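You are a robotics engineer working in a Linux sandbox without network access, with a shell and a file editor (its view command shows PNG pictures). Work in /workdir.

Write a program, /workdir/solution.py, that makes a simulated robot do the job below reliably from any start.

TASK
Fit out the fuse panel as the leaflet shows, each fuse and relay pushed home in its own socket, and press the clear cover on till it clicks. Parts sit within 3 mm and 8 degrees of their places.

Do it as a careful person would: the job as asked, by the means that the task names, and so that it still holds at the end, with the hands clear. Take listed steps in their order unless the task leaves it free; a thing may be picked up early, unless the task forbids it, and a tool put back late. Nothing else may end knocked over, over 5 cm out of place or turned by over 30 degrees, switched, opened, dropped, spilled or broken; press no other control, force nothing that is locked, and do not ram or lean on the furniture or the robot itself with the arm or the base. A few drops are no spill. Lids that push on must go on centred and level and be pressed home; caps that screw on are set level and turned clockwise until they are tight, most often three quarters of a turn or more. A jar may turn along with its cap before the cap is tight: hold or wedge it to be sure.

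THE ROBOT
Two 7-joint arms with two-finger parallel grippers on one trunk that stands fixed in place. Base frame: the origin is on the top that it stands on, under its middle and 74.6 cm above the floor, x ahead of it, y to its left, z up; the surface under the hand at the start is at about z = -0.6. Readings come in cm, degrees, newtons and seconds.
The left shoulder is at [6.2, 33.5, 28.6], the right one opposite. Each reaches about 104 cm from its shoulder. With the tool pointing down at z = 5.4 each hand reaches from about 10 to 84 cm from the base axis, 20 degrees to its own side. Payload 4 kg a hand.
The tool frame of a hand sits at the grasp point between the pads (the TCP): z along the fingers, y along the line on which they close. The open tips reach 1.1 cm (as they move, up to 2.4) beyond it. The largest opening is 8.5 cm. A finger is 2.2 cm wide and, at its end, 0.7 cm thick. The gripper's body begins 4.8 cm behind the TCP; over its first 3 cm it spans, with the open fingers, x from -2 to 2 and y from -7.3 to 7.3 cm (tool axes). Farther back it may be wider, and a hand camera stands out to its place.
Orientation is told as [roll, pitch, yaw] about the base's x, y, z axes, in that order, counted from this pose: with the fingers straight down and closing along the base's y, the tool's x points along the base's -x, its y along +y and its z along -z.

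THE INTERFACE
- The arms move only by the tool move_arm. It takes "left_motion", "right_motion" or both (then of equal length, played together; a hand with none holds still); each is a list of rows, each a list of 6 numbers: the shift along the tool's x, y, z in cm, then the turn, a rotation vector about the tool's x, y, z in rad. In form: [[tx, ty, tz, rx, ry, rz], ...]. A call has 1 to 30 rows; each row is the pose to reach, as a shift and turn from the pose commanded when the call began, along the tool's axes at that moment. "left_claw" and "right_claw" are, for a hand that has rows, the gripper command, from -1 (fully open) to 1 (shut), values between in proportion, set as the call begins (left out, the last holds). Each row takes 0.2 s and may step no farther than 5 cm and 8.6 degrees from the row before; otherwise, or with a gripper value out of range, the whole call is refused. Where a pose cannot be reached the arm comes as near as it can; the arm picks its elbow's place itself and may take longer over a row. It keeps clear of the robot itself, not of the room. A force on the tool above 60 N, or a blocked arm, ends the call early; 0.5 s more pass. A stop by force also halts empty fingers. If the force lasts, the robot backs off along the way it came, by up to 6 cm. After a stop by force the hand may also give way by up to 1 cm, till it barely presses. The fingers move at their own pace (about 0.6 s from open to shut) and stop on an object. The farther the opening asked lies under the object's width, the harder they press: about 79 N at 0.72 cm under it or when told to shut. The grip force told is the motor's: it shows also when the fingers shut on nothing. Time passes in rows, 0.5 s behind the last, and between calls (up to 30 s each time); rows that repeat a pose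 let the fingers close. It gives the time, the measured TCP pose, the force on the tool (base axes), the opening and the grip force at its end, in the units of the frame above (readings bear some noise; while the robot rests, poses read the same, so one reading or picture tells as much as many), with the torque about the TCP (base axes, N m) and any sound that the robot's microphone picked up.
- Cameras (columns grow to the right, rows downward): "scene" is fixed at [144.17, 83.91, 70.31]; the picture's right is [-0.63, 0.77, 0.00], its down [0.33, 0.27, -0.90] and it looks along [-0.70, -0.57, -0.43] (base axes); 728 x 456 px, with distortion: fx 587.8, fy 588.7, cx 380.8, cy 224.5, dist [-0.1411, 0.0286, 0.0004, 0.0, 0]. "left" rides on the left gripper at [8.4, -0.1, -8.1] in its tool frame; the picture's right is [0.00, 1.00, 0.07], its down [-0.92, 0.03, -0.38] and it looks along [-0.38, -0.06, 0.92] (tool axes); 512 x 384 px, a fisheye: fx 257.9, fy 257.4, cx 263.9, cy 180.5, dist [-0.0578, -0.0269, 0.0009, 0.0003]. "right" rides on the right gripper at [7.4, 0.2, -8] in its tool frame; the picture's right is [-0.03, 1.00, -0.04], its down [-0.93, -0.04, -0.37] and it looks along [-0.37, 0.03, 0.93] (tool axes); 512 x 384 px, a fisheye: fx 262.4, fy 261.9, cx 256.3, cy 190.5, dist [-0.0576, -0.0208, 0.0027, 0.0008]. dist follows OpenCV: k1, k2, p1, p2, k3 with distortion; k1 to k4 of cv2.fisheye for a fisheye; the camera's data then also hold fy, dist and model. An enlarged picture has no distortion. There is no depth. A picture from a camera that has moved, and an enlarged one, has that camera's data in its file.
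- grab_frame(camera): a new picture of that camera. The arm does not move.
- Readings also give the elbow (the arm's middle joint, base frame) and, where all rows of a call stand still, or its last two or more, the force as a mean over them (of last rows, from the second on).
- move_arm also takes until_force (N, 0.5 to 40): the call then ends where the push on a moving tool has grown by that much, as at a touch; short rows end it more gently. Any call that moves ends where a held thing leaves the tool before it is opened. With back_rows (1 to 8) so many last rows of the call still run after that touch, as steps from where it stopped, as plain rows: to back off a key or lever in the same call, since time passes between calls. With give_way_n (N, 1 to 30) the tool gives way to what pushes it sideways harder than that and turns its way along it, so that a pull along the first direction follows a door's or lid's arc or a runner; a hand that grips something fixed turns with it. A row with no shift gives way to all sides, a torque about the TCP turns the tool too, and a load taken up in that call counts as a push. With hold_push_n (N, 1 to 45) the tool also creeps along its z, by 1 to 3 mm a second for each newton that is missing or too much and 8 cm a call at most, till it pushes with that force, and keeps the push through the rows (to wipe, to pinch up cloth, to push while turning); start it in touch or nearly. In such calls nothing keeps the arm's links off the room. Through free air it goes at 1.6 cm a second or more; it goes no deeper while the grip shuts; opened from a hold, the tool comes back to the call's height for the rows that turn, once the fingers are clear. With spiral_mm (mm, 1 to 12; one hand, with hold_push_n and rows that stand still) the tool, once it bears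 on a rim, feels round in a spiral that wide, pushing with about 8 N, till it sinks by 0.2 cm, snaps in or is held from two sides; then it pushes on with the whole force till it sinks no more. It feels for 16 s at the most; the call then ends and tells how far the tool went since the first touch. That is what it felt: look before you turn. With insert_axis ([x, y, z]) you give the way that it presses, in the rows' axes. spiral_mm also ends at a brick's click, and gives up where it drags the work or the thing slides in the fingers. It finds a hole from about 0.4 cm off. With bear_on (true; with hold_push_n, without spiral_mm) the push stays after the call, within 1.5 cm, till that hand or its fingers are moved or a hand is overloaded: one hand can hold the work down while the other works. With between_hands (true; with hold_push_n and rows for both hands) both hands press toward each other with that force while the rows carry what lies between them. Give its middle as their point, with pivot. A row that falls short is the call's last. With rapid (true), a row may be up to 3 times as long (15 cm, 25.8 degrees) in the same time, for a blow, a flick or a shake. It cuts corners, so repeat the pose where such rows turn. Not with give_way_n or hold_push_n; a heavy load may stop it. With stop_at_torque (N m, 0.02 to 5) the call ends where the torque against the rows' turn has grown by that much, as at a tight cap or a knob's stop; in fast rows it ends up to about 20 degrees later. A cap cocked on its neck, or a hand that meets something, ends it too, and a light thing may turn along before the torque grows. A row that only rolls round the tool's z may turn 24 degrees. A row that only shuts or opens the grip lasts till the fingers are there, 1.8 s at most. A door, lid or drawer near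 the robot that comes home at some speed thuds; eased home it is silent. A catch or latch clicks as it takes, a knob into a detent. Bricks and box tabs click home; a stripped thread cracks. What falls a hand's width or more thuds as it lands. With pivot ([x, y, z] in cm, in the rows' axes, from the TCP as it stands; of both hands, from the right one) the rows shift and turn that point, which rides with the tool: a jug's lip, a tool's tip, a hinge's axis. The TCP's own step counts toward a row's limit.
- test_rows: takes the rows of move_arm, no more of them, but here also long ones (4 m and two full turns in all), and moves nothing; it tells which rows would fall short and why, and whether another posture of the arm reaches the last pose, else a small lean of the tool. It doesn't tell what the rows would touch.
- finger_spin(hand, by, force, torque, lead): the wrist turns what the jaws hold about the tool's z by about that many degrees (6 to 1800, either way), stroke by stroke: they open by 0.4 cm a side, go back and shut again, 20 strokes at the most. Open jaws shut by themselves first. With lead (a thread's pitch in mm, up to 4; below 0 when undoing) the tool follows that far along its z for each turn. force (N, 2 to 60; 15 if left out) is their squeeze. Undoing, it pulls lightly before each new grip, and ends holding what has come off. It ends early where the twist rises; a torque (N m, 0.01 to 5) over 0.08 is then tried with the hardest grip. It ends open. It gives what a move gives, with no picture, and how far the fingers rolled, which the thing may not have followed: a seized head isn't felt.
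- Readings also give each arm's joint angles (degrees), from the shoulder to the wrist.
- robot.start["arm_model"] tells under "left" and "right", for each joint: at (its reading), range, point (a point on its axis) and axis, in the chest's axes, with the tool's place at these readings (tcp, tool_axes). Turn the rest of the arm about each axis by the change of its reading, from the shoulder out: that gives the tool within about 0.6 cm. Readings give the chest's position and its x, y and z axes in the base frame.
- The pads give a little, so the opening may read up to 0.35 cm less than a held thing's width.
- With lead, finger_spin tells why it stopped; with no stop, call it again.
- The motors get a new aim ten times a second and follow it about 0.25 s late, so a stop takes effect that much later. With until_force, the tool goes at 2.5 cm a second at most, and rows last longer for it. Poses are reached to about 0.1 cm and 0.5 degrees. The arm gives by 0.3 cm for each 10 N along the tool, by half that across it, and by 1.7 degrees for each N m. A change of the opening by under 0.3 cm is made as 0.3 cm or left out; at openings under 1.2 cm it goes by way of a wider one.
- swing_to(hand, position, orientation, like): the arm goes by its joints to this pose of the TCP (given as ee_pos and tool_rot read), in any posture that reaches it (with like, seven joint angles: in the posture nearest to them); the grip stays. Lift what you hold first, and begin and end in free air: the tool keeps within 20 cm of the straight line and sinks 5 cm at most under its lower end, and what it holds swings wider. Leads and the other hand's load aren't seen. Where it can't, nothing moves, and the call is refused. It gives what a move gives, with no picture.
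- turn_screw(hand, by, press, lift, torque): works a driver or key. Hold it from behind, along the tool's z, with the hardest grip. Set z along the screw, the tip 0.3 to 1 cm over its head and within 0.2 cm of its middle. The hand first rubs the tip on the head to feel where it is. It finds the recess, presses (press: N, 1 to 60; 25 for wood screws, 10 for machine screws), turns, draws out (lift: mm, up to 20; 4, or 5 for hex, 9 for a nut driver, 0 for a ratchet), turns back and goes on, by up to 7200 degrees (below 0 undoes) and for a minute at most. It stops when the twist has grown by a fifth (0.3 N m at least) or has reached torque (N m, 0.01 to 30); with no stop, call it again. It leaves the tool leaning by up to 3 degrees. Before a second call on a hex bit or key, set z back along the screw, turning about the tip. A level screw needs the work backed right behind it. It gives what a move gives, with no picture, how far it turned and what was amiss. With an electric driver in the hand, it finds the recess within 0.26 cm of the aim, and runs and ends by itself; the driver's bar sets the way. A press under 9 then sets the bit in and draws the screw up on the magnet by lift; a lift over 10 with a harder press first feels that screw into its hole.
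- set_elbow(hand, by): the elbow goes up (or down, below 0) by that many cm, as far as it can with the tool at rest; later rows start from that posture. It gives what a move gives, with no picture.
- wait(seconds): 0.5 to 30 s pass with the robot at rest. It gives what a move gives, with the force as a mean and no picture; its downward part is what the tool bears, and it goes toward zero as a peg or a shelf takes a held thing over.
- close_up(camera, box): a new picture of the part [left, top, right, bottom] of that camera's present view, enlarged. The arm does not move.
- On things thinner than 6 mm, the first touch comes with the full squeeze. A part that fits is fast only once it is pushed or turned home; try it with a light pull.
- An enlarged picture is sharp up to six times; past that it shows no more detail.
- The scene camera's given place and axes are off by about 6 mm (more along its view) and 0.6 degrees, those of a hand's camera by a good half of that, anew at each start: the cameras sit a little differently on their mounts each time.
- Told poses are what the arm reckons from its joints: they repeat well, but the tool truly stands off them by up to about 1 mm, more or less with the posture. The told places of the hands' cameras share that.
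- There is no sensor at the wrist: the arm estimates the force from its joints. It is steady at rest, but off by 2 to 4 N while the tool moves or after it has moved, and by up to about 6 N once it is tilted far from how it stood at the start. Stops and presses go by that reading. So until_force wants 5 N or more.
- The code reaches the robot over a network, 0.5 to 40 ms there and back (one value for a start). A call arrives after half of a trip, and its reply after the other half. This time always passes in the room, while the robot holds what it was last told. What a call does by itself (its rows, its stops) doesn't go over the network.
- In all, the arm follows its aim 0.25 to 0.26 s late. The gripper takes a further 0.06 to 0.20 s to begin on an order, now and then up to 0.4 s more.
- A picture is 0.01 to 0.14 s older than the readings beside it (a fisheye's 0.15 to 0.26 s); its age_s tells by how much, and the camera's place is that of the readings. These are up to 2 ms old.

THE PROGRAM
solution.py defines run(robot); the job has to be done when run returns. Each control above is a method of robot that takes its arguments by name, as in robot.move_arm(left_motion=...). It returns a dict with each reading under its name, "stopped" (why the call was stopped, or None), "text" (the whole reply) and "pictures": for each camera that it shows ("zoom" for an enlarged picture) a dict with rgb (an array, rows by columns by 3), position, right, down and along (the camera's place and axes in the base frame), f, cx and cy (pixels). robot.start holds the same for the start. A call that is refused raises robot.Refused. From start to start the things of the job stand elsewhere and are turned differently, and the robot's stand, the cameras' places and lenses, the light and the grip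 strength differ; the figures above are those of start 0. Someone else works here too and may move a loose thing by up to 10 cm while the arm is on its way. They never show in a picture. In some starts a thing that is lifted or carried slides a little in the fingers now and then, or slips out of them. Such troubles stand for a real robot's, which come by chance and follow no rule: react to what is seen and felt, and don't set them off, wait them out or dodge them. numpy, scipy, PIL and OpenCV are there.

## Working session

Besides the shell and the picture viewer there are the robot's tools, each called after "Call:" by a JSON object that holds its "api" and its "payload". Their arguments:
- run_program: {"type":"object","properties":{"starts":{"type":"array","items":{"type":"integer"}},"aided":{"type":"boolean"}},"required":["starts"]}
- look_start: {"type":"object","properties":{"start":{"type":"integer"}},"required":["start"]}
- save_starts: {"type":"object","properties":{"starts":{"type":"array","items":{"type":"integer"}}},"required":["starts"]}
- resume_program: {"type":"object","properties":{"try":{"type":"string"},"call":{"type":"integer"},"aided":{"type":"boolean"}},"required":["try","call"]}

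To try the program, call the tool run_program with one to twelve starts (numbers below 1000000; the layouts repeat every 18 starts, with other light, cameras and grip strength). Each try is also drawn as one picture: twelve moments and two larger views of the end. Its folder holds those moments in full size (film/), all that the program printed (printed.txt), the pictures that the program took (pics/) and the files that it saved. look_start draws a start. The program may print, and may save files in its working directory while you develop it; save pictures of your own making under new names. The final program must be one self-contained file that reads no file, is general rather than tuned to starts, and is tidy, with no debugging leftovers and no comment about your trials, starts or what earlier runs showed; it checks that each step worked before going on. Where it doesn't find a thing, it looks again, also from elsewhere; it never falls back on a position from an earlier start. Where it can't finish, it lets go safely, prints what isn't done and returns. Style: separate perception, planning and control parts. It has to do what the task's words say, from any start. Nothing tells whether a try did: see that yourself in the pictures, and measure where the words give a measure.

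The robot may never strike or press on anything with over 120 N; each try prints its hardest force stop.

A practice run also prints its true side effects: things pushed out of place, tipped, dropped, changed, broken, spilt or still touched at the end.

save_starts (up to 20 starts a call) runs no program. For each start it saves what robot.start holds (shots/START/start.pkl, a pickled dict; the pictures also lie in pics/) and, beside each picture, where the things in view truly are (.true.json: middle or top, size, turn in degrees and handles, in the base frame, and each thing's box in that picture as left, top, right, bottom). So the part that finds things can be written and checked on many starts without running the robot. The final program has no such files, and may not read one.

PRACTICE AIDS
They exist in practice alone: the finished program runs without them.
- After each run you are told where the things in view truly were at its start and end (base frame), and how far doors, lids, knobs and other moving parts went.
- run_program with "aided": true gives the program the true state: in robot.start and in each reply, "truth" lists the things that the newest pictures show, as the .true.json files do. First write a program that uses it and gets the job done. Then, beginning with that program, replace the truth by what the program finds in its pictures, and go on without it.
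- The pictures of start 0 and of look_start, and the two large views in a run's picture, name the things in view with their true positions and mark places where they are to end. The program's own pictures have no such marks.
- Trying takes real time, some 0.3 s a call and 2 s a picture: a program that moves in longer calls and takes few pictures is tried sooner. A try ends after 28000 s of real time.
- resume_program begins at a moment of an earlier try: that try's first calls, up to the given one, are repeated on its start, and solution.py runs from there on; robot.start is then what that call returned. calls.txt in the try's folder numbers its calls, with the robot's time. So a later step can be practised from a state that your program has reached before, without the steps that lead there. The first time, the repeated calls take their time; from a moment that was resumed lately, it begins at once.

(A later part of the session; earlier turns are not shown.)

Call:
{"api": "run_program", "payload": {"starts": [500,501,502,503,504,505,506,507,508,509,510,511]}}

```text
start 500: the program ran to its end; ended at 1459 s after 917 calls; force stops 1, the hardest at 60 N; side effects: none; picture: runs/041_start500/film.png
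truly, at the start (base frame, cm): fifty amp blade fuse middle [14.5, -2.6, 0.3], turned 152.0 degrees; twenty amp blade fuse middle [51.3, 13.7, 0.3], turned 9.0 degrees; thirty amp blade fuse middle [18.6, 15.1, 0.3], turned -41.0 degrees; sixty amp blade fuse middle [39.1, 1.0, 0.3], turned -93.0 degrees; forty amp blade fuse middle [29.2, -15.4, 0.3], turned -11.0 degrees; twenty amp blade fuse middle [40.7, -4.5, 0.9], turned 175.0 degrees; thirty amp blade fuse middle [41.9, 16.8, 0.3], turned 79.0 degrees; forty amp blade fuse middle [28.9, -10.3, 0.3], turned -108.0 degrees; twenty amp blade fuse middle [38.1, 5.7, 0.3], turned -3.0 degrees; fifty amp blade fuse middle [14.2, 6.5, 0.3], turned 117.0 degrees; thirty amp blade fuse middle [39.6, 10.9, 0.3], turned 73.0 degrees; sixty amp blade fuse middle [20.6, 0.2, 0.3], turned 0.0 degrees; pump relay middle [38.3, -12.0, 1.0], turned -10.0 degrees; fan relay middle [70.5, -8.2, 1.0], turned 163.0 degrees; horn relay middle [86.9, -29.0, 1.0], turned -95.0 degrees; fan relay middle [80.0, -23.5, 1.0], turned -164.0 degrees
truly, at the end (base frame, cm): fifty amp blade fuse middle [51.3, -0.5, 3.4], turned 175.0 degrees; twenty amp blade fuse middle [57.2, 3.0, 3.4], turned 175.0 degrees; thirty amp blade fuse middle [54.4, 3.3, 3.4], turned 175.0 degrees; sixty amp blade fuse middle [45.7, -0.1, 3.4], turned 175.0 degrees; forty amp blade fuse middle [56.8, -1.0, 3.4], turned 175.0 degrees; twenty amp blade fuse middle [46.0, 3.9, 3.4], turned 175.0 degrees; thirty amp blade fuse middle [59.6, -1.2, 3.4], turned 175.0 degrees; forty amp blade fuse middle [48.8, 3.7, 3.4], turned 175.0 degrees; twenty amp blade fuse middle [54.1, -0.8, 3.4], turned 175.0 degrees; fifty amp blade fuse middle [59.9, 2.8, 3.4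], turned 175.0 degrees; thirty amp blade fuse middle [48.5, -0.3, 3.4], turned 175.0 degrees; sixty amp blade fuse middle [51.6, 3.4, 3.4], turned 175.0 degrees; pump relay middle [58.7, -5.6, 3.6], turned 176.0 degrees; fan relay middle [45.9, -4.6, 3.6], turned 175.0 degrees; horn relay middle [50.2, -4.9, 3.6], turned 175.0 degrees; fan relay middle [54.4, -5.2, 3.7], turned 175.0 degrees
All relays and fuses are home, and the cover is on.

start 501: the program ran to its end; ended at 1558 s after 954 calls; force stops 1, the hardest at 60 N; side effects: none; picture: runs/041_start501/film.png
truly, at the start (base frame, cm): fifty amp blade fuse middle [24.7, -17.4, -0.5], turned -161.0 degrees; twenty amp blade fuse middle [16.2, -16.5, -0.5], turned 121.0 degrees; thirty amp blade fuse middle [39.1, -16.0, -0.5], turned -3.0 degrees; sixty amp blade fuse middle [32.1, -14.0, -0.5], turned -80.0 degrees; forty amp blade fuse middle [47.5, 14.6, -0.5], turned 156.0 degrees; twenty amp blade fuse middle [54.9, 10.5, -0.5], turned 44.0 degrees; thirty amp blade fuse middle [38.8, -0.9, 0.3], turned -3.0 degrees; forty amp blade fuse middle [25.7, -10.8, -0.5], turned 100.0 degrees; twenty amp blade fuse middle [33.1, 5.4, 1.3], turned 175.0 degrees; fifty amp blade fuse middle [24.4, 13.5, -0.5], turned -170.0 degrees; thirty amp blade fuse middle [14.6, 2.7, -0.5], turned -131.0 degrees; sixty amp blade fuse middle [47.9, 21.4, -0.5], turned -139.0 degrees; pump relay middle [49.0, -16.6, 0.3], turned 104.0 degrees; fan relay middle [78.4, -31.2, 0.3], turned -92.0 degrees; horn relay middle [63.2, 12.9, 0.3], turned 112.0 degrees; fan relay middle [67.8, -7.3, 0.3], turned 145.0 degrees
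truly, at the end (base frame, cm): fifty amp blade fuse middle [49.4, -1.4, 2.9], turned 177.0 degrees; twenty amp blade fuse middle [55.5, 2.5, 2.9], turned 177.0 degrees; thirty amp blade fuse middle [58.3, -1.8, 2.9], turned 177.0 degrees; sixty amp blade fuse middle [49.7, 2.9, 2.9], turned 177.0 degrees; forty amp blade fuse middle [46.7, 3.0, 2.9], turned 177.0 degrees; twenty amp blade fuse middle [43.8, 3.2, 2.9], turned 177.0 degrees; thirty amp blade fuse middle [46.5, -1.2, 2.9], turned -3.0 degrees; forty amp blade fuse middle [55.3, -1.7, 2.9], turned 177.0 degrees; twenty amp blade fuse middle [52.4, -1.5, 2.9], turned 177.0 degrees; fifty amp blade fuse middle [58.5, 2.4, 2.9], turned 177.0 degrees; thirty amp blade fuse middle [52.6, 2.7, 2.9], turned 177.0 degrees; sixty amp blade fuse middle [43.6, -1.0, 2.9], turned 177.0 degrees; pump relay middle [57.4, -6.5, 3.1], turned 177.0 degrees; fan relay middle [52.9, -6.2, 3.2], turned 177.0 degrees; horn relay middle [48.4, -6.0, 3.1], turned 177.0 degrees; fan relay middle [43.9, -5.8, 3.1], turned 177.0 degrees
All relays and fuses are home, and the cover is on.

start 502: the program ran to its end; ended at 1523 s after 1032 calls; force stops 0; side effects: none; picture: runs/041_start502/film.png
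truly, at the start (base frame, cm): fifty amp blade fuse middle [54.0, 8.5, 0.0], turned -80.0 degrees; twenty amp blade fuse middle [22.1, -9.9, 0.0], turned -100.0 degrees; thirty amp blade fuse middle [40.0, -6.2, 0.0], turned -169.0 degrees; sixty amp blade fuse middle [24.8, 16.8, 0.0], turned -123.0 degrees; forty amp blade fuse middle [29.6, -23.1, 0.0], turned 16.0 degrees; twenty amp blade fuse middle [33.6, -17.8, 0.0], turned -26.0 degrees; thirty amp blade fuse middle [51.1, -13.5, 1.0], turned 84.0 degrees; forty amp blade fuse middle [46.1, -19.5, 0.0], turned -100.0 degrees; twenty amp blade fuse middle [64.1, -18.9, 0.0], turned -176.0 degrees; fifty amp blade fuse middle [21.2, -21.1, 0.0], turned 104.0 degrees; thirty amp blade fuse middle [38.4, 15.1, 0.0], turned 30.0 degrees; sixty amp blade fuse middle [57.6, -22.1, 0.0], turned 151.0 degrees; pump relay middle [60.9, 4.8, 0.7], turned -65.0 degrees; fan relay middle [67.7, -5.1, 1.2], turned -6.0 degrees; horn relay middle [74.5, -2.0, 0.7], turned -67.0 degrees; fan relay middle [80.7, -6.4, 0.7], turned 124.0 degrees
truly, at the end (base frame, cm): fifty amp blade fuse middle [62.5, -1.9, 3.2], turned 174.0 degrees; twenty amp blade fuse middle [56.6, -5.3, 3.2], turned 174.0 degrees; thirty amp blade fuse middle [51.0, -4.8, 3.2], turned 174.0 degrees; sixty amp blade fuse middle [54.2, -1.1, 3.2], turned 174.0 degrees; forty amp blade fuse middle [59.3, -5.6, 3.2], turned 174.0 degrees; twenty amp blade fuse middle [59.7, -1.6, 3.2], turned 174.0 degrees; thirty amp blade fuse middle [62.1, -5.9, 3.2], turned -6.0 degrees; forty amp blade fuse middle [51.4, -0.8, 3.2], turned 174.0 degrees; twenty amp blade fuse middle [48.7, -0.5, 3.2], turned 174.0 degrees; fifty amp blade fuse middle [53.8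, -5.0, 3.2], turned 174.0 degrees; thirty amp blade fuse middle [57.0, -1.4, 3.2], turned 174.0 degrees; sixty amp blade fuse middle [48.3, -4.5, 3.2], turned 174.0 degrees; pump relay middle [61.1, -10.2, 3.4], turned 174.0 degrees; fan relay middle [56.9, -9.8, 3.5], turned 174.0 degrees; horn relay middle [52.6, -9.4, 3.5], turned 174.0 degrees; fan relay middle [48.4, -9.0, 3.4], turned 174.0 degrees
fan: no free way for the arm
fan: the fingers did not close on it
All relays and fuses are home, and the cover is on.

start 503: the program ran to its end; ended at 1521 s after 931 calls; force stops 1, the hardest at 60 N; side effects: none; picture: runs/041_start503/film.png
truly, at the start (base frame, cm): fifty amp blade fuse middle [36.9, -9.3, -0.4], turned 56.0 degrees; twenty amp blade fuse middle [30.6, -11.2, -0.4], turned -52.0 degrees; thirty amp blade fuse middle [45.2, -9.0, -0.1], turned -89.0 degrees; sixty amp blade fuse middle [33.2, 19.5, -0.4], turned -100.0 degrees; forty amp blade fuse middle [33.7, -2.8, 0.1], turned -174.0 degrees; twenty amp blade fuse middle [50.4, -9.4, -0.4], turned -48.0 degrees; thirty amp blade fuse middle [23.9, -11.7, -0.4], turned -53.0 degrees; forty amp blade fuse middle [21.6, 19.4, -0.4], turned 180.0 degrees; twenty amp blade fuse middle [22.6, 24.9, -0.4], turned 169.0 degrees; fifty amp blade fuse middle [9.9, 1.4, -0.4], turned 89.0 degrees; thirty amp blade fuse middle [40.3, 22.7, -0.4], turned 50.0 degrees; sixty amp blade fuse middle [10.2, -7.5, -0.4], turned -89.0 degrees; pump relay middle [49.2, 16.6, 0.3], turned -54.0 degrees; fan relay middle [58.3, -10.7, 0.3], turned 84.0 degrees; horn relay middle [82.1, 1.5, 0.3], turned 7.0 degrees; fan relay middle [74.6, 4.5, 0.3], turned -111.0 degrees
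truly, at the end (base frame, cm): fifty amp blade fuse middle [43.9, 3.9, 2.8], turned -174.0 degrees; twenty amp blade fuse middle [37.9, 7.3, 2.9], turned 6.0 degrees; thirty amp blade fuse middle [52.3, 4.8, 3.0], turned -174.0 degrees; sixty amp blade fuse middle [38.3, 3.3, 2.9], turned 6.0 degrees; forty amp blade fuse middle [49.5, 4.5, 2.8], turned -174.0 degrees; twenty amp blade fuse middle [49.1, 8.5, 2.8], turned -174.0 degrees; thirty amp blade fuse middle [46.3, 8.2, 2.8], turned -174.0 degrees; forty amp blade fuse middle [40.7, 7.6, 2.8], turned 6.0 degrees; twenty amp blade fuse middle [46.7, 4.2, 2.8], turned -174.0 degrees; fifty amp blade fuse middle [51.9, 8.8, 2.9], turned -174.0 degrees; thirty amp blade fuse middle [41.1, 3.6, 2.9], turned 6.0 degrees; sixty amp blade fuse middle [43.5, 7.9, 2.9], turned -174.0 degrees; pump relay middle [52.2, 0.3, 3.1], turned -174.0 degrees; fan relay middle [39.3, -1.1, 3.1], turned -174.0 degrees; horn relay middle [43.6, -0.6, 3.1], turned -174.0 degrees; fan relay middle [47.9, -0.2, 3.1], turned -174.0 degrees
Trying another way: a swing fell short: None
fan: it cannot be brought there as it is held
20 A: the fingers did not close on it
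All relays and fuses are home, and the cover is on.

start 504: the program ran to its end; ended at 1401 s after 935 calls; force stops 0; side effects: none; picture: runs/041_start504/film.png
truly, at the start (base frame, cm): fifty amp blade fuse middle [41.0, -7.0, 0.4], turned 175.0 degrees; twenty amp blade fuse middle [46.9, -16.7, -0.2], turned 38.0 degrees; thirty amp blade fuse middle [34.1, -12.1, -0.2], turned 167.0 degrees; sixty amp blade fuse middle [38.8, 23.2, -0.2], turned 137.0 degrees; forty amp blade fuse middle [58.9, 12.5, -0.2], turned 127.0 degrees; twenty amp blade fuse middle [16.0, 8.4, -0.2], turned -143.0 degrees; thirty amp blade fuse middle [17.1, -1.4, -0.2], turned -173.0 degrees; forty amp blade fuse middle [40.5, -16.8, -0.2], turned 6.0 degrees; twenty amp blade fuse middle [20.2, -9.7, -0.2], turned 76.0 degrees; fifty amp blade fuse middle [25.8, -20.5, -0.2], turned -54.0 degrees; thirty amp blade fuse middle [11.6, 0.5, -0.2], turned -28.0 degrees; sixty amp blade fuse middle [39.6, 15.6, -0.2], turned -105.0 degrees; pump relay middle [57.7, -17.6, 0.5], turned 36.0 degrees; fan relay middle [80.4, -24.5, 0.5], turned -41.0 degrees; horn relay middle [52.0, -10.2, 1.1], turned -94.0 degrees; fan relay middle [65.9, -19.9, 0.5], turned 150.0 degrees
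truly, at the end (base frame, cm): fifty amp blade fuse middle [52.3, -1.2, 3.1], turned 175.0 degrees; twenty amp blade fuse middle [55.2, -1.5, 3.1], turned 175.0 degrees; thirty amp blade fuse middle [60.9, -2.0, 3.1], turned 175.0 degrees; sixty amp blade fuse middle [46.5, -0.8, 3.1], turned 175.0 degrees; forty amp blade fuse middle [49.8, 3.1, 3.1], turned 175.0 degrees; twenty amp blade fuse middle [46.9, 3.4, 3.1], turned 175.0 degrees; thirty amp blade fuse middle [55.5, 2.6, 3.1], turned 175.0 degrees; forty amp blade fuse middle [58.1, -1.8, 3.1], turned 175.0 degrees; twenty amp blade fuse middle [58.4, 2.4, 3.1], turned 175.0 degrees; fifty amp blade fuse middle [61.3, 2.1, 3.1], turned 175.0 degrees; thirty amp blade fuse middle [49.4, -1.0, 3.1], turned 175.0 degrees; sixty amp blade fuse middle [52.7, 2.9, 3.1], turned 175.0 degrees; pump relay middle [60.0, -6.6, 3.3], turned 175.0 degrees; fan relay middle [55.5, -6.2, 3.4], turned 175.0 degrees; horn relay middle [51.1, -5.8, 3.3], turned -5.0 degrees; fan relay middle [46.7, -5.4, 3.4], turned 175.0 degrees
All relays and fuses are home, and the cover is on.

start 505: the program ran to its end; ended at 1478 s after 936 calls; force stops 5, the hardest at 60 N; side effects: none; picture: runs/041_start505/film.png
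truly, at the start (base frame, cm): fifty amp blade fuse middle [64.5, 60.5, -0.3], turned 138.0 degrees; twenty amp blade fuse middle [66.1, 27.7, -0.1], turned -66.0 degrees; thirty amp blade fuse middle [62.1, 15.0, -0.3], turned -80.0 degrees; sixty amp blade fuse middle [57.2, 46.8, -0.3], turned -12.0 degrees; forty amp blade fuse middle [51.3, 45.4, -0.3], turned 50.0 degrees; twenty amp blade fuse middle [72.2, 61.0, -0.3], turned 42.0 degrees; thirty amp blade fuse middle [37.8, 35.7, -0.3], turned 47.0 degrees; forty amp blade fuse middle [84.1, 54.0, -0.3], turned -2.0 degrees; twenty amp blade fuse middle [43.1, 21.7, 0.4], turned -139.0 degrees; fifty amp blade fuse middle [62.2, 54.4, -0.3], turned 17.0 degrees; thirty amp blade fuse middle [51.5, 12.0, -0.3], turned -85.0 degrees; sixty amp blade fuse middle [46.2, 42.5, -0.3], turned -5.0 degrees; pump relay middle [20.2, 3.6, 0.4], turned -141.0 degrees; fan relay middle [31.3, 30.9, 0.4], turned -33.0 degrees; horn relay middle [12.1, 23.1, 0.4], turned -148.0 degrees; fan relay middle [19.4, 24.2, 0.4], turned -95.0 degrees
truly, at the end (base frame, cm): fifty amp blade fuse middle [54.0, 28.6, 2.9], turned 40.0 degrees; twenty amp blade fuse middle [60.8, 29.1, 2.9], turned -140.0 degrees; thirty amp blade fuse middle [47.6, 23.2, 2.8], turned 40.0 degrees; sixty amp blade fuse middle [56.6, 25.5, 2.9], turned 40.0 degrees; forty amp blade fuse middle [49.7, 25.0, 2.9], turned 40.0 degrees; twenty amp blade fuse middle [52.3, 21.9, 2.9], turned -140.0 degrees; thirty amp blade fuse middle [56.1, 30.4, 2.9], turned 40.0 degrees; forty amp blade fuse middle [58.7, 27.3, 2.9], turned -140.0 degrees; twenty amp blade fuse middle [51.9, 26.8, 2.9], turned 40.0 degrees; fifty amp blade fuse middle [50.2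, 20.1, 2.9], turned -140.0 degrees; thirty amp blade fuse middle [54.4, 23.7, 2.9], turned 40.0 degrees; sixty amp blade fuse middle [58.2, 32.2, 2.9], turned -140.0 degrees; pump relay middle [45.2, 26.9, 3.1], turned 40.0 degrees; fan relay middle [54.9, 35.2, 3.2], turned 40.0 degrees; horn relay middle [51.6, 32.4, 3.1], turned 40.0 degrees; fan relay middle [48.4, 29.7, 3.2], turned 40.0 degrees
fan: it lies a little differently
fan: it lies a little differently
All relays and fuses are home, and the cover is on.

start 506: the program ran to its end; ended at 1525 s after 936 calls; force stops 0; side effects: none; picture: runs/041_start506/film.png
truly, at the start (base frame, cm): fifty amp blade fuse middle [70.4, 62.8, -0.5], turned 111.0 degrees; twenty amp blade fuse middle [94.8, 48.0, -0.5], turned 109.0 degrees; thirty amp blade fuse middle [49.2, 43.2, -0.5], turned -37.0 degrees; sixty amp blade fuse middle [72.7, 19.2, -0.5], turned 128.0 degrees; forty amp blade fuse middle [60.6, 46.5, -0.5], turned 85.0 degrees; twenty amp blade fuse middle [86.6, 27.0, -0.5], turned -10.0 degrees; thirty amp blade fuse middle [89.6, 36.0, -0.5], turned -54.0 degrees; forty amp blade fuse middle [81.3, 62.9, -0.5], turned -171.0 degrees; twenty amp blade fuse middle [71.6, 55.9, -0.5], turned 52.0 degrees; fifty amp blade fuse middle [76.4, 33.7, 0.2], turned 38.0 degrees; thirty amp blade fuse middle [90.6, 55.7, -0.5], turned 34.0 degrees; sixty amp blade fuse middle [97.9, 32.4, -0.5], turned -160.0 degrees; pump relay middle [43.0, 25.6, 0.3], turned 166.0 degrees; fan relay middle [20.6, 29.9, 0.3], turned -139.0 degrees; horn relay middle [67.6, 22.8, 0.4], turned -88.0 degrees; fan relay middle [29.2, 12.4, 0.3], turned -147.0 degrees
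truly, at the end (base frame, cm): fifty amp blade fuse middle [59.6, 23.6, 2.8], turned -142.0 degrees; twenty amp blade fuse middle [61.6, 30.5, 2.8], turned -142.0 degrees; thirty amp blade fuse middle [66.1, 34.1, 2.9], turned -142.0 degrees; sixty amp blade fuse middle [66.5, 29.0, 2.8], turned -142.0 degrees; forty amp blade fuse middle [68.8, 30.8, 2.8], turned -142.0 degrees; twenty amp blade fuse middle [61.9, 25.4, 2.9], turned -142.0 degrees; thirty amp blade fuse middle [57.0, 26.9, 2.8], turned -142.0 degrees; forty amp blade fuse middle [59.3, 28.7, 2.8], turned -142.0 degrees; twenty amp blade fuse middle [71.1, 32.6, 2.8], turned -142.0 degrees; fifty amp blade fuse middle [63.9, 32.3, 2.8], turned -142.0 degrees; thirty amp blade fuse middle [64.2, 27.2, 2.8], turned -142.0 degrees; sixty amp blade fuse middle [68.5, 35.9, 2.8], turned -142.0 degrees; pump relay middle [54.5, 30.9, 3.1], turned -142.0 degrees; fan relay middle [65.1, 39.3, 3.1], turned -142.0 degrees; horn relay middle [61.6, 36.5, 3.1], turned -142.0 degrees; fan relay middle [58.1, 33.7, 3.1], turned -142.0 degrees
50 A: the fingers did not close on it
All relays and fuses are home, and the cover is on.

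start 507: the program ran to its end; ended at 1524 s after 921 calls; force stops 0; side effects: none; picture: runs/041_start507/film.png
truly, at the start (base frame, cm): fifty amp blade fuse middle [11.1, -16.2, -0.4], turned -134.0 degrees; twenty amp blade fuse middle [30.1, -11.4, -0.4], turned 104.0 degrees; thirty amp blade fuse middle [34.4, -7.3, -0.2], turned -146.0 degrees; sixty amp blade fuse middle [16.7, 15.6, -0.4], turned 128.0 degrees; forty amp blade fuse middle [39.9, 14.8, -0.4], turned 17.0 degrees; twenty amp blade fuse middle [33.4, 27.3, -0.4], turned -112.0 degrees; thirty amp blade fuse middle [9.7, -9.4, -0.4], turned -59.0 degrees; forty amp blade fuse middle [33.4, 14.0, -0.4], turned -94.0 degrees; twenty amp blade fuse middle [8.1, 10.3, -0.4], turned 130.0 degrees; fifty amp blade fuse middle [14.9, -10.0, -0.4], turned 100.0 degrees; thirty amp blade fuse middle [21.1, -15.1, -0.4], turned 14.0 degrees; sixty amp blade fuse middle [45.0, -14.0, -0.4], turned -144.0 degrees; pump relay middle [65.0, 3.6, 0.3], turned 125.0 degrees; fan relay middle [73.4, -25.4, 0.3], turned 87.0 degrees; horn relay middle [80.3, 2.5, 0.3], turned 172.0 degrees; fan relay middle [73.6, -19.3, 0.3], turned 168.0 degrees
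truly, at the end (base frame, cm): fifty amp blade fuse middle [45.1, 1.5, 2.8], turned -180.0 degrees; twenty amp blade fuse middle [50.8, 5.6, 2.8], turned -180.0 degrees; thirty amp blade fuse middle [47.9, 5.6, 2.8], turned -180.0 degrees; sixty amp blade fuse middle [39.3, 1.4, 2.8], turned 0.0 degrees; forty amp blade fuse middle [42.2, 5.6, 2.8], turned 0.0 degrees; twenty amp blade fuse middle [47.9, 1.5, 2.8], turned -180.0 degrees; thirty amp blade fuse middle [42.2, 1.4, 2.8], turned -180.0 degrees; forty amp blade fuse middle [50.8, 1.5, 2.8], turned -180.0 degrees; twenty amp blade fuse middle [39.3, 5.5, 2.8], turned 0.0 degrees; fifty amp blade fuse middle [53.7, 5.6, 2.8], turned -180.0 degrees; thirty amp blade fuse middle [53.7, 1.5, 2.8], turned -180.0 degrees; sixty amp blade fuse middle [45.0, 5.6, 2.8], turned 0.0 degrees; pump relay middle [53.2, -3.1, 3.1], turned -180.0 degrees; fan relay middle [48.8, -3.2, 3.1], turned -180.0 degrees; horn relay middle [44.3, -3.2, 3.1], turned -180.0 degrees; fan relay middle [39.9, -3.2, 3.1], turned -180.0 degrees
Trying another way: a swing fell short: None
All relays and fuses are home, and the cover is on.

start 508: the program ran to its end; ended at 1483 s after 947 calls; force stops 0; side effects: none; picture: runs/041_start508/film.png
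truly, at the start (base frame, cm): fifty amp blade fuse middle [67.6, 29.6, 0.2], turned -134.0 degrees; twenty amp blade fuse middle [62.4, 60.3, 0.2], turned 53.0 degrees; thirty amp blade fuse middle [64.5, 16.2, 0.2], turned 70.0 degrees; sixty amp blade fuse middle [83.8, 32.1, 0.2], turned 139.0 degrees; forty amp blade fuse middle [67.5, 65.7, 0.2], turned 0.0 degrees; twenty amp blade fuse middle [74.0, 70.1, 0.2], turned -124.0 degrees; thirty amp blade fuse middle [59.8, 53.0, 0.2], turned 170.0 degrees; forty amp blade fuse middle [66.5, 42.5, 0.2], turned 130.0 degrees; twenty amp blade fuse middle [54.4, 55.0, 0.2], turned 75.0 degrees; fifty amp blade fuse middle [67.4, 22.1, 0.2], turned -40.0 degrees; thirty amp blade fuse middle [58.2, 21.2, 0.2], turned 4.0 degrees; sixty amp blade fuse middle [87.3, 46.1, 0.2], turned -8.0 degrees; pump relay middle [18.3, 27.2, 0.9], turned 168.0 degrees; fan relay middle [39.0, 36.2, 0.9], turned -136.0 degrees; horn relay middle [51.4, 47.7, 0.9], turned -24.0 degrees; fan relay middle [44.7, 45.1, 0.9], turned -64.0 degrees
truly, at the end (base frame, cm): fifty amp blade fuse middle [56.1, 34.6, 3.6], turned -136.0 degrees; twenty amp blade fuse middle [63.4, 35.7, 3.6], turned -136.0 degrees; thirty amp blade fuse middle [58.3, 36.7, 3.6], turned -136.0 degrees; sixty amp blade fuse middle [59.1, 31.6, 3.6], turned -136.0 degrees; forty amp blade fuse middle [51.9, 30.5, 3.6], turned -136.0 degrees; twenty amp blade fuse middle [54.8, 27.4, 3.6], turned 44.0 degrees; thirty amp blade fuse middle [57.0, 29.5, 3.6], turned -136.0 degrees; forty amp blade fuse middle [61.2, 33.6, 3.6], turned -136.0 degrees; twenty amp blade fuse middle [54.0, 32.6, 3.6], turned -136.0 degrees; fifty amp blade fuse middle [52.7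, 25.4, 3.6], turned -136.0 degrees; thirty amp blade fuse middle [49.7, 28.4, 3.6], turned -136.0 degrees; sixty amp blade fuse middle [60.4, 38.8, 3.6], turned -136.0 degrees; pump relay middle [46.8, 32.3, 3.8], turned 44.0 degrees; fan relay middle [56.7, 41.8, 3.8], turned -136.0 degrees; horn relay middle [53.4, 38.6, 3.9], turned 44.0 degrees; fan relay middle [50.1, 35.4, 3.8], turned 44.0 degrees
pump: the fingers did not close on it
All relays and fuses are home, and the cover is on.

start 509: the program ran to its end; ended at 1622 s after 979 calls; force stops 0; side effects: none; picture: runs/041_start509/film.png
truly, at the start (base frame, cm): fifty amp blade fuse middle [26.7, -30.3, -0.2], turned 108.0 degrees; twenty amp blade fuse middle [16.6, -7.0, -0.2], turned -107.0 degrees; thirty amp blade fuse middle [22.3, -2.4, -0.2], turned -71.0 degrees; sixty amp blade fuse middle [42.3, -5.6, -0.2], turned -159.0 degrees; forty amp blade fuse middle [6.1, -18.3, -0.2], turned -75.0 degrees; twenty amp blade fuse middle [16.2, 10.0, -0.2], turned 23.0 degrees; thirty amp blade fuse middle [42.7, 6.5, -0.2], turned -169.0 degrees; forty amp blade fuse middle [38.9, 0.8, -0.2], turned -106.0 degrees; twenty amp blade fuse middle [9.5, -12.7, -0.2], turned -66.0 degrees; fifty amp blade fuse middle [11.9, 2.8, -0.2], turned -80.0 degrees; thirty amp blade fuse middle [30.5, 23.1, 0.3], turned 86.0 degrees; sixty amp blade fuse middle [32.5, -1.6, 0.4], turned -105.0 degrees; pump relay middle [43.4, 16.8, 0.5], turned 176.0 degrees; fan relay middle [24.3, 53.9, 0.5], turned -132.0 degrees; horn relay middle [13.7, 18.3, 0.5], turned 48.0 degrees; fan relay middle [61.6, 39.4, 0.5], turned -86.0 degrees
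truly, at the end (base frame, cm): fifty amp blade fuse middle [28.0, 9.6, 3.0], turned -94.0 degrees; twenty amp blade fuse middle [23.5, 4.1, 3.0], turned -94.0 degrees; thirty amp blade fuse middle [27.8, 6.7, 3.0], turned -94.0 degrees; sixty amp blade fuse middle [23.8, 9.8, 3.1], turned -94.0 degrees; forty amp blade fuse middle [23.7, 7.0, 3.0], turned -94.0 degrees; twenty amp blade fuse middle [28.2, 12.4, 3.0], turned -94.0 degrees; thirty amp blade fuse middle [28.5, 18.1, 3.0], turned -94.0 degrees; forty amp blade fuse middle [28.3, 15.3, 3.0], turned -94.0 degrees; twenty amp blade fuse middle [24.2, 15.5, 3.1], turned -94.0 degrees; fifty amp blade fuse middle [24.4, 18.4, 3.1], turned -94.0 degrees; thirty amp blade fuse middle [24.1, 12.7, 3.1], turned -94.0 degrees; sixty amp blade fuse middle [27.6, 3.9, 3.0], turned -94.0 degrees; pump relay middle [33.1, 17.3, 3.2], turned -94.0 degrees; fan relay middle [32.2, 4.1, 3.2], turned -94.0 degrees; horn relay middle [32.5, 8.5, 3.2], turned -94.0 degrees; fan relay middle [32.8, 12.9, 3.3], turned -94.0 degrees
20 A: the fingers did not close on it
All relays and fuses are home, and the cover is on.

start 510: the program ran to its end; ended at 1785 s after 1040 calls; force stops 1, the hardest at 60 N; side effects: none; picture: runs/041_start510/film.png
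truly, at the start (base frame, cm): fifty amp blade fuse middle [69.8, 23.1, -0.1], turned 72.0 degrees; twenty amp blade fuse middle [69.7, 59.1, -0.1], turned -116.0 degrees; thirty amp blade fuse middle [56.7, 54.8, -0.1], turned 80.0 degrees; sixty amp blade fuse middle [64.8, 56.4, -0.1], turned -54.0 degrees; forty amp blade fuse middle [72.1, 70.1, -0.1], turned -25.0 degrees; twenty amp blade fuse middle [45.3, 32.7, 0.1], turned -130.0 degrees; thirty amp blade fuse middle [82.4, 62.0, -0.1], turned 9.0 degrees; forty amp blade fuse middle [91.8, 60.2, -0.1], turned -117.0 degrees; twenty amp blade fuse middle [63.4, 21.3, -0.1], turned -81.0 degrees; fifty amp blade fuse middle [76.6, 32.2, -0.1], turned 153.0 degrees; thirty amp blade fuse middle [67.0, 49.1, -0.1], turned -64.0 degrees; sixty amp blade fuse middle [68.6, 46.6, -0.1], turned -154.0 degrees; pump relay middle [51.0, 49.3, 0.6], turned -179.0 degrees; fan relay middle [16.5, 32.5, 0.6], turned -67.0 degrees; horn relay middle [17.8, 24.1, 0.6], turned -113.0 degrees; fan relay middle [20.8, 36.5, 0.6], turned -167.0 degrees
truly, at the end (base frame, cm): fifty amp blade fuse middle [56.7, 27.4, 3.1], turned -141.0 degrees; twenty amp blade fuse middle [58.4, 34.1, 3.1], turned -141.0 degrees; thirty amp blade fuse middle [62.8, 37.6, 3.0], turned -141.0 degrees; sixty amp blade fuse middle [63.2, 32.7, 3.1], turned -141.0 degrees; forty amp blade fuse middle [65.3, 34.5, 3.1], turned -141.0 degrees; twenty amp blade fuse middle [67.5, 36.3, 3.1], turned -141.0 degrees; thirty amp blade fuse middle [54.1, 30.5, 3.1], turned -141.0 degrees; forty amp blade fuse middle [56.3, 32.3, 3.1], turned -141.0 degrees; twenty amp blade fuse middle [58.8, 29.2, 3.1], turned -141.0 degrees; fifty amp blade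 fuse middle [60.6, 35.9, 3.1], turned -141.0 degrees; thirty amp blade fuse middle [61.0, 31.0, 3.0], turned -141.0 degrees; sixty amp blade fuse middle [64.9, 39.4, 3.0], turned -141.0 degrees; pump relay middle [51.7, 34.3, 3.3], turned 39.0 degrees; fan relay middle [61.7, 42.5, 3.3], turned -141.0 degrees; horn relay middle [58.3, 39.8, 3.3], turned -141.0 degrees; fan relay middle [55.0, 37.1, 3.3], turned 39.0 degrees
30 A: the fingers did not close on it
40 A: the fingers did not close on it
40 A: it lies a little differently
60 A: it lies a little differently
60 A: it lies a little differently
All relays and fuses are home, and the cover is on.

start 511: the program ran to its end; ended at 1570 s after 947 calls; force stops 1, the hardest at 60 N; side effects: none; picture: runs/041_start511/film.png
truly, at the start (base frame, cm): fifty amp blade fuse middle [39.3, 10.8, -0.5], turned -27.0 degrees; twenty amp blade fuse middle [64.0, 13.0, -0.5], turned -10.0 degrees; thirty amp blade fuse middle [21.3, 14.9, -0.5], turned -145.0 degrees; sixty amp blade fuse middle [20.5, -14.1, -0.5], turned -141.0 degrees; forty amp blade fuse middle [36.2, -13.5, -0.5], turned 23.0 degrees; twenty amp blade fuse middle [51.8, 12.6, -0.5], turned 131.0 degrees; thirty amp blade fuse middle [27.7, -9.5, -0.5], turned 62.0 degrees; forty amp blade fuse middle [39.6, -6.3, -0.3], turned -169.0 degrees; twenty amp blade fuse middle [28.3, 16.7, -0.5], turned -8.0 degrees; fifty amp blade fuse middle [17.5, 8.0, -0.5], turned 149.0 degrees; thirty amp blade fuse middle [11.5, -7.1, -0.5], turned -179.0 degrees; sixty amp blade fuse middle [43.3, -15.4, -0.5], turned 115.0 degrees; pump relay middle [75.5, -20.4, 0.2], turned 4.0 degrees; fan relay middle [63.6, -16.6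, 0.2], turned 120.0 degrees; horn relay middle [50.3, -15.4, 0.2], turned 86.0 degrees; fan relay middle [69.1, -6.5, 0.2], turned -162.0 degrees
truly, at the end (base frame, cm): fifty amp blade fuse middle [51.0, -0.3, 2.6], turned 176.0 degrees; twenty amp blade fuse middle [56.9, 3.2, 2.6], turned 176.0 degrees; thirty amp blade fuse middle [48.2, -0.1, 2.6], turned 176.0 degrees; sixty amp blade fuse middle [45.4, 0.1, 2.6], turned 176.0 degrees; forty amp blade fuse middle [48.5, 3.9, 2.6], turned 175.0 degrees; twenty amp blade fuse middle [45.7, 4.1, 2.7], turned 176.0 degrees; thirty amp blade fuse middle [59.4, -1.0, 2.6], turned 176.0 degrees; forty amp blade fuse middle [56.6, -0.8, 2.6], turned 176.0 degrees; twenty amp blade fuse middle [53.8, -0.6, 2.6], turned 176.0 degrees; fifty amp blade fuse middle [59.7, 3.0, 2.7], turned 176.0 degrees; thirty amp blade fuse middle [54.1, 3.4, 2.6], turned 176.0 degrees; sixty amp blade fuse middle [51.3, 3.6, 2.7], turned 176.0 degrees; pump relay middle [58.5, -5.4, 2.9], turned -4.0 degrees; fan relay middle [45.6, -4.4, 2.9], turned 176.0 degrees; horn relay middle [49.9, -4.8, 2.9], turned 176.0 degrees; fan relay middle [54.2, -5.1, 2.9], turned 176.0 degrees
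All relays and fuses are home, and the cover is on.
```

```bash
cd /workdir && cat dev/t78.py; python dev/t78.py '041_*'; ls runs/041_start503 runs/041_start503/film; head -5 runs/041_start503/calls.txt | cut -c1-300; grep -n -i "stop" runs/041_start50[0135]/calls.txt runs/041_start51*/calls.txt | cut -c1-220 | head -30
```

```text
exec(open('/workdir/dev/lib.py').read())
ims=[]
for run in sorted(_g.glob('/workdir/runs/'+sys.argv[1])):
    fs=sorted(_g.glob(run+'/film/*.png'))
    if not fs: continue
    d=json.load(open(run+'/pics/000_scene.json')); d['rgb']=cv2.imread(run+'/pics/000_scene.png')[...,::-1]; v=View(d); V=[v]
    for c in ('left','right'):
        e=json.load(open(f'{run}/pics/000_{c}.json')); e['rgb']=cv2.imread(f'{run}/pics/000_{c}.png')[...,::-1]; V.append(View(e))
    p=max((search_panel(x) for x in V),key=lambda f:f[0])[1]
    v.rgb=np.ascontiguousarray(cv2.resize(cv2.imread(fs[-1]),tuple(int(x) for x in v.size))[...,::-1])
    ims.append(text(Patch(v,p.centre+Z,150,16/150).rgb[45:-45].copy(),run[-8:]))
save(ims,4)
runs/041_start503:
calls.txt
film
film.png
pics
printed.txt
solution.py

runs/041_start503/film:
00_0s.png
01_44s.png
02_82s.png
03_177s.png
04_262s.png
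05_382s.png
06_524s.png
07_718s.png
08_936s.png
09_1152s.png
10_1352s.png
11_1521s.png
1 9.9 s swing_to
2 13.9 s swing_to
3 14.9 s wait
4 14.9 s close_up
5 21.5 s swing_to
```

View /tmp/m.png

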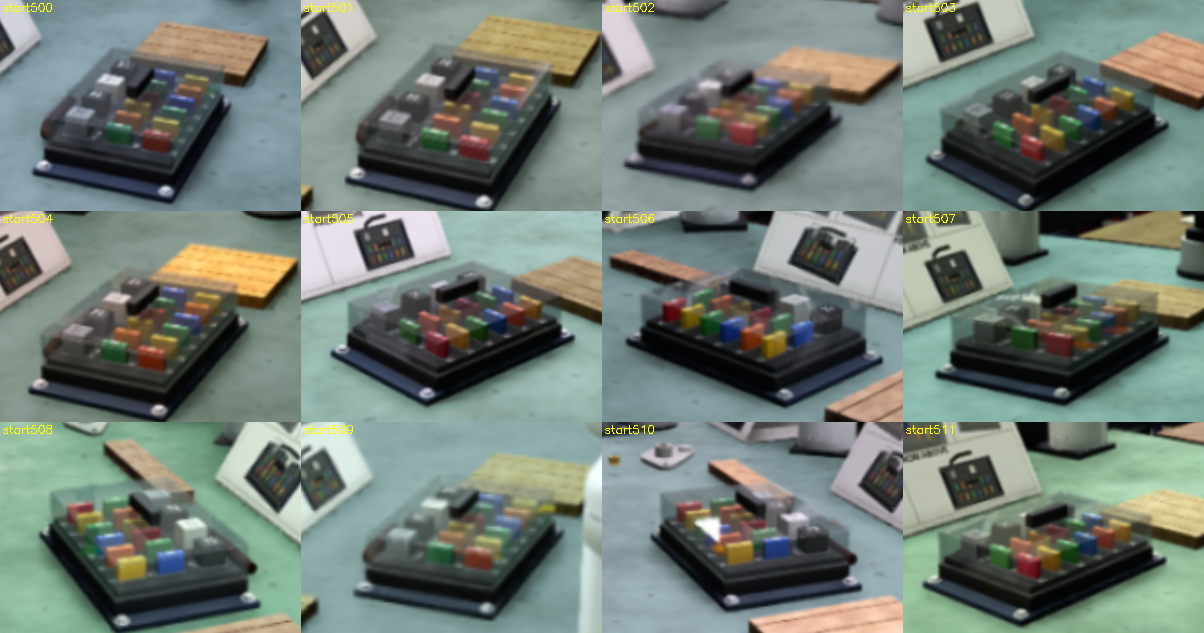

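```bash
cd /workdir && grep -h -o 'stopped in row[^"]*' runs/03[6-9]*/log.txt runs/040*/log.txt | sed 's/[0-9.]\+/N/g' | cut -c1-160 | sort | uniq -c; grep -n -B6 -A3 -E '60 N|overload|limit' runs/039*/log.txt runs/040*/log.txt | cut -c6-260 | head -70
```

```text
      1 stopped in row N (left hand): the arm was blocked (hand on something outside); the commanded pose is now the measured one']
     32 stopped in row N (left hand): the force on the tool changed by as much as was asked; the commanded pose now lies on the row's line, as far along as the tool got
      6 stopped in row N (left hand): the force on the tool passed its limit at N N (the readings are from after the stop); the commanded pose is now the measured one']
      6 stopped in row N (left hand): the held thing left the tool; the commanded pose is now the measured one']
039_start100/log.txt-591-640 t=1136.0 move_arm left {} -> [58.59, 28.12, 7.41] [0.1, -0.1, 132.4] F[-2.3, -0.6, 11.0] op 0.0 10.8 q[-6, 46, -20, 87, 18, 51, 28] []
039_start100/log.txt-592-641 t=1136.7 move_arm left {} -> [58.59, 28.1, 7.38] [0.0, 0.1, 132.4] F[-1.9, -1.4, 13.3] op 0.0 11.3 q[-6, 46, -20, 87, 18, 50, 28] []
039_start100/log.txt-593-642 t=1137.4 move_arm left {} -> [58.57, 28.09, 7.34] [-0.1, 0.2, 132.4] F[-2.0, -0.8, 16.1] op 0.0 11.4 q[-6, 46, -20, 87, 18, 50, 28] []
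039_start100/log.txt-594-643 t=1138.2 move_arm left {} -> [58.6, 28.13, 7.27] [-0.2, 0.2, 132.4] F[-3.0, 0.1, 19.4] op 0.0 11.2 q[-6, 46, -19, 87, 18, 50, 28] []
039_start100/log.txt-595-644 t=1138.9 move_arm left {} -> [58.57, 28.11, 7.22] [-0.3, 0.2, 132.4] F[-2.7, 0.4, 21.6] op 0.0 11.1 q[-6, 46, -19, 87, 18, 50, 28] []
039_start100/log.txt-596-645 t=1139.6 move_arm left {} -> [58.56, 28.09, 7.19] [-0.4, 0.2, 132.4] F[-3.3, 1.0, 25.0] op 0.0 11.0 q[-6, 46, -19, 87, 18, 50, 28] []
039_start100/log.txt:597:646 t=1140.5 move_arm left {} -> [58.46, 28.09, 6.79] [-0.4, 0.3, 132.3] F[-1.1, -1.6, 2.1] op 0.0 16.7 q[-6, 46, -19, 88, 18, 49, 28] ['heard: snap', 'stopped in row 1 (left hand): the force on the tool passed its limit at 60 N (
039_start100/log.txt-598-647 t=1141.3 move_arm left {} -> [58.62, 28.12, 6.8] [0.0, 0.1, 132.3] F[-0.2, -2.1, 1.4] op 0.0 17.5 q[-6, 46, -19, 87, 18, 50, 28] []
039_start100/log.txt-599-## press 0.01 25.0 True
039_start100/log.txt-600-648 t=1142.8 move_arm left {} -> [58.62, 28.16, 15.8] [0.0, 0.2, 132.3] F[-0.8, -1.6, -0.5] op 0.0 17.0 q[-7, 39, -22, 82, 15, 62, 31] []

039_start100/log.txt-795-836 t=1467.0 move_arm left {} -> [62.86, 32.01, 7.4] [-0.1, -0.1, 132.3] F[-1.8, -1.3, 9.9] op 0.0 11.1 q[-9, 50, -18, 77, 17, 56, 35] []
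039_start100/log.txt-796-837 t=1467.7 move_arm left {} -> [62.91, 32.04, 7.39] [-0.1, -0.1, 132.3] F[-2.0, -0.7, 12.6] op 0.0 11.4 q[-9, 50, -18, 77, 17, 56, 35] []
039_start100/log.txt-797-838 t=1468.4 move_arm left {} -> [62.9, 32.03, 7.34] [-0.2, 0.0, 132.4] F[-2.1, -0.9, 15.0] op 0.0 11.0 q[-9, 50, -18, 77, 17, 56, 35] []
039_start100/log.txt-798-839 t=1469.2 move_arm left {} -> [62.86, 32.0, 7.3] [-0.3, 0.1, 132.4] F[-1.9, -1.0, 17.8] op 0.0 10.8 q[-9, 50, -18, 77, 17, 55, 35] []
039_start100/log.txt-799-840 t=1469.9 move_arm left {} -> [62.88, 32.01, 7.25] [-0.4, 0.1, 132.4] F[-2.8, -0.7, 21.1] op 0.0 11.5 q[-9, 50, -18, 78, 17, 55, 35] []
039_start100/log.txt-800-841 t=1470.6 move_arm left {} -> [62.87, 32.03, 7.19] [-0.5, 0.1, 132.4] F[-2.8, 0.4, 22.0] op 0.0 11.0 q[-9, 50, -18, 78, 17, 55, 34] []
039_start100/log.txt:801:842 t=1471.6 move_arm left {} -> [62.78, 31.99, 6.81] [-0.3, 0.0, 132.3] F[-2.4, -1.6, 3.4] op 0.0 15.3 q[-8, 50, -18, 78, 17, 54, 34] ['heard: snap', 'stopped in row 1 (left hand): the force on the tool passed its limit at 60 N (
039_start100/log.txt-802-843 t=1472.3 move_arm left {} -> [62.87, 32.05, 6.79] [0.1, -0.1, 132.3] F[-0.5, -1.5, 1.0] op 0.0 15.0 q[-9, 50, -18, 77, 17, 55, 35] []
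039_start100/log.txt-803-## press 0.03 22.0 True
039_start100/log.txt-804-844 t=1473.8 move_arm left {} -> [62.86, 32.01, 15.76] [0.1, -0.1, 132.3] F[-1.0, -2.5, 0.0] op 0.0 15.3 q[-9, 44, -19, 72, 14, 67, 37] []

039_start102/log.txt-1399-1324 t=1597.8 move_arm left {} -> [26.54, 11.74, 7.16] [0.1, -0.1, 176.9] F[0.7, 0.7, 0.9] op 0.0 63.0 q[46, 24, 1, 133, -1, 23, -41] []
039_start102/log.txt-1400-1325 t=1598.6 move_arm left {} -> [26.55, 11.72, 7.14] [0.1, -0.1, 176.9] F[-0.2, 1.2, 6.7] op 0.0 63.1 q[46, 24, 1, 133, -1, 23, -41] []
039_start102/log.txt-1401-1326 t=1599.3 move_arm left {} -> [26.56, 11.74, 7.11] [0.2, -0.1, 176.9] F[-0.3, 1.0, 11.7] op 0.0 62.7 q[46, 24, 1, 133, -1, 23, -41] []
039_start102/log.txt-1402-1327 t=1600.0 move_arm left {} -> [26.57, 11.73, 7.05] [0.2, -0.1, 176.9] F[-0.7, 1.5, 16.6] op 0.0 63.1 q[46, 24, 1, 133, -1, 23, -41] []
039_start102/log.txt-1403-1328 t=1600.8 move_arm left {} -> [26.58, 11.78, 6.99] [0.4, 0.0, 176.9] F[-0.9, 1.3, 21.1] op 0.0 62.7 q[46, 24, 0, 133, -1, 22, -41] []
039_start102/log.txt-1404-1329 t=1601.5 move_arm left {} -> [26.56, 11.72, 6.93] [0.4, 0.1, 176.9] F[-1.1, 1.0, 26.4] op 0.0 63.0 q[46, 24, 1, 133, -1, 22, -41] []
039_start102/log.txt:1405:1330 t=1602.5 move_arm left {} -> [26.57, 11.79, 6.55] [0.4, 0.0, 176.8] F[1.0, 0.0, 0.7] op 0.0 63.2 q[46, 25, 0, 133, -1, 21, -41] ['heard: snap', 'stopped in row 1 (left hand): the force on the tool passed its limit at 60 N (t
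039_start102/log.txt-1406-1331 t=1603.2 move_arm left {} -> [26.55, 11.82, 6.56] [-0.1, -0.2, 176.9] F[1.8, 0.0, 0.6] op 0.0 63.4 q[46, 25, 1, 133, -1, 22, -41] []
039_start102/log.txt-1407-## press 0.01 26.4 True
039_start102/log.txt-1408-1332 t=1604.7 move_arm left {} -> [26.51, 11.8, 15.61] [0.0, -0.1, 176.8] F[0.3, -0.3, 0.0] op 0.0 58.2 q[46, 11, 1, 126, 0, 42, -42] []

039_start404/log.txt-148-186 t=304.2 move_arm left {} -> [49.98, 0.66, 7.86] [0.0, 0.2, 95.3] F[-0.8, 0.8, 9.4] op 0.0 39.2 q[25, 47, -19, 82, 17, 53, 36] []
039_start404/log.txt-149-187 t=305.0 move_arm left {} -> [50.0, 0.66, 7.85] [0.0, 0.2, 95.2] F[-2.0, 2.0, 14.5] op 0.0 39.1 q[25, 47, -19, 82, 17, 53, 36] []
039_start404/log.txt-150-188 t=305.7 move_arm left {} -> [50.0, 0.66, 7.85] [-0.2, 0.2, 95.3] F[-1.2, 2.6, 17.3] op 0.0 39.1 q[26, 47, -19, 83, 17, 53, 36] []
039_start404/log.txt-151-189 t=306.4 move_arm left {} -> [49.98, 0.67, 7.82] [-0.3, 0.3, 95.3] F[-1.0, 2.7, 20.3] op 0.0 39.2 q[26, 47, -19, 83, 17, 53, 35] []
039_start404/log.txt-152-190 t=307.2 move_arm left {} -> [49.96, 0.65, 7.79] [-0.4, 0.5, 95.3] F[-0.5, 2.8, 22.1] op 0.0 39.4 q[26, 47, -19, 83, 17, 52, 35] []
039_start404/log.txt-153-191 t=307.9 move_arm left {} -> [49.97, 0.65, 7.75] [-0.5, 0.5, 95.3] F[-1.2, 3.6, 25.8] op 0.0 38.8 q[26, 47, -19, 83, 17, 52, 35] []
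039_start404/log.txt:154:192 t=308.8 move_arm left {} -> [50.04, 0.68, 7.41] [-0.5, 0.5, 95.3] F[-0.6, -0.5, -1.4] op 0.0 39.6 q[26, 47, -19, 84, 18, 52, 35] ['heard: snap', 'stopped in row 1 (left hand): the force on the tool passed its limit at 60 N (th
039_start404/log.txt-155-193 t=309.5 move_arm left {} -> [49.9, 0.66, 7.38] [0.2, 0.5, 95.3] F[-0.6, 0.2, -0.9] op 0.0 39.8 q[25, 47, -19, 83, 17, 52, 36] []
039_start404/log.txt-156-## press 0.03 25.8 True
039_start404/log.txt-157-194 t=311.1 move_arm left {} -> [49.89, 0.69, 16.44] [0.2, 0.5, 95.3] F[0.3, 0.0, -2.0] op 0.0 38.9 q[24, 41, -21, 77, 14, 64, 38] []
```

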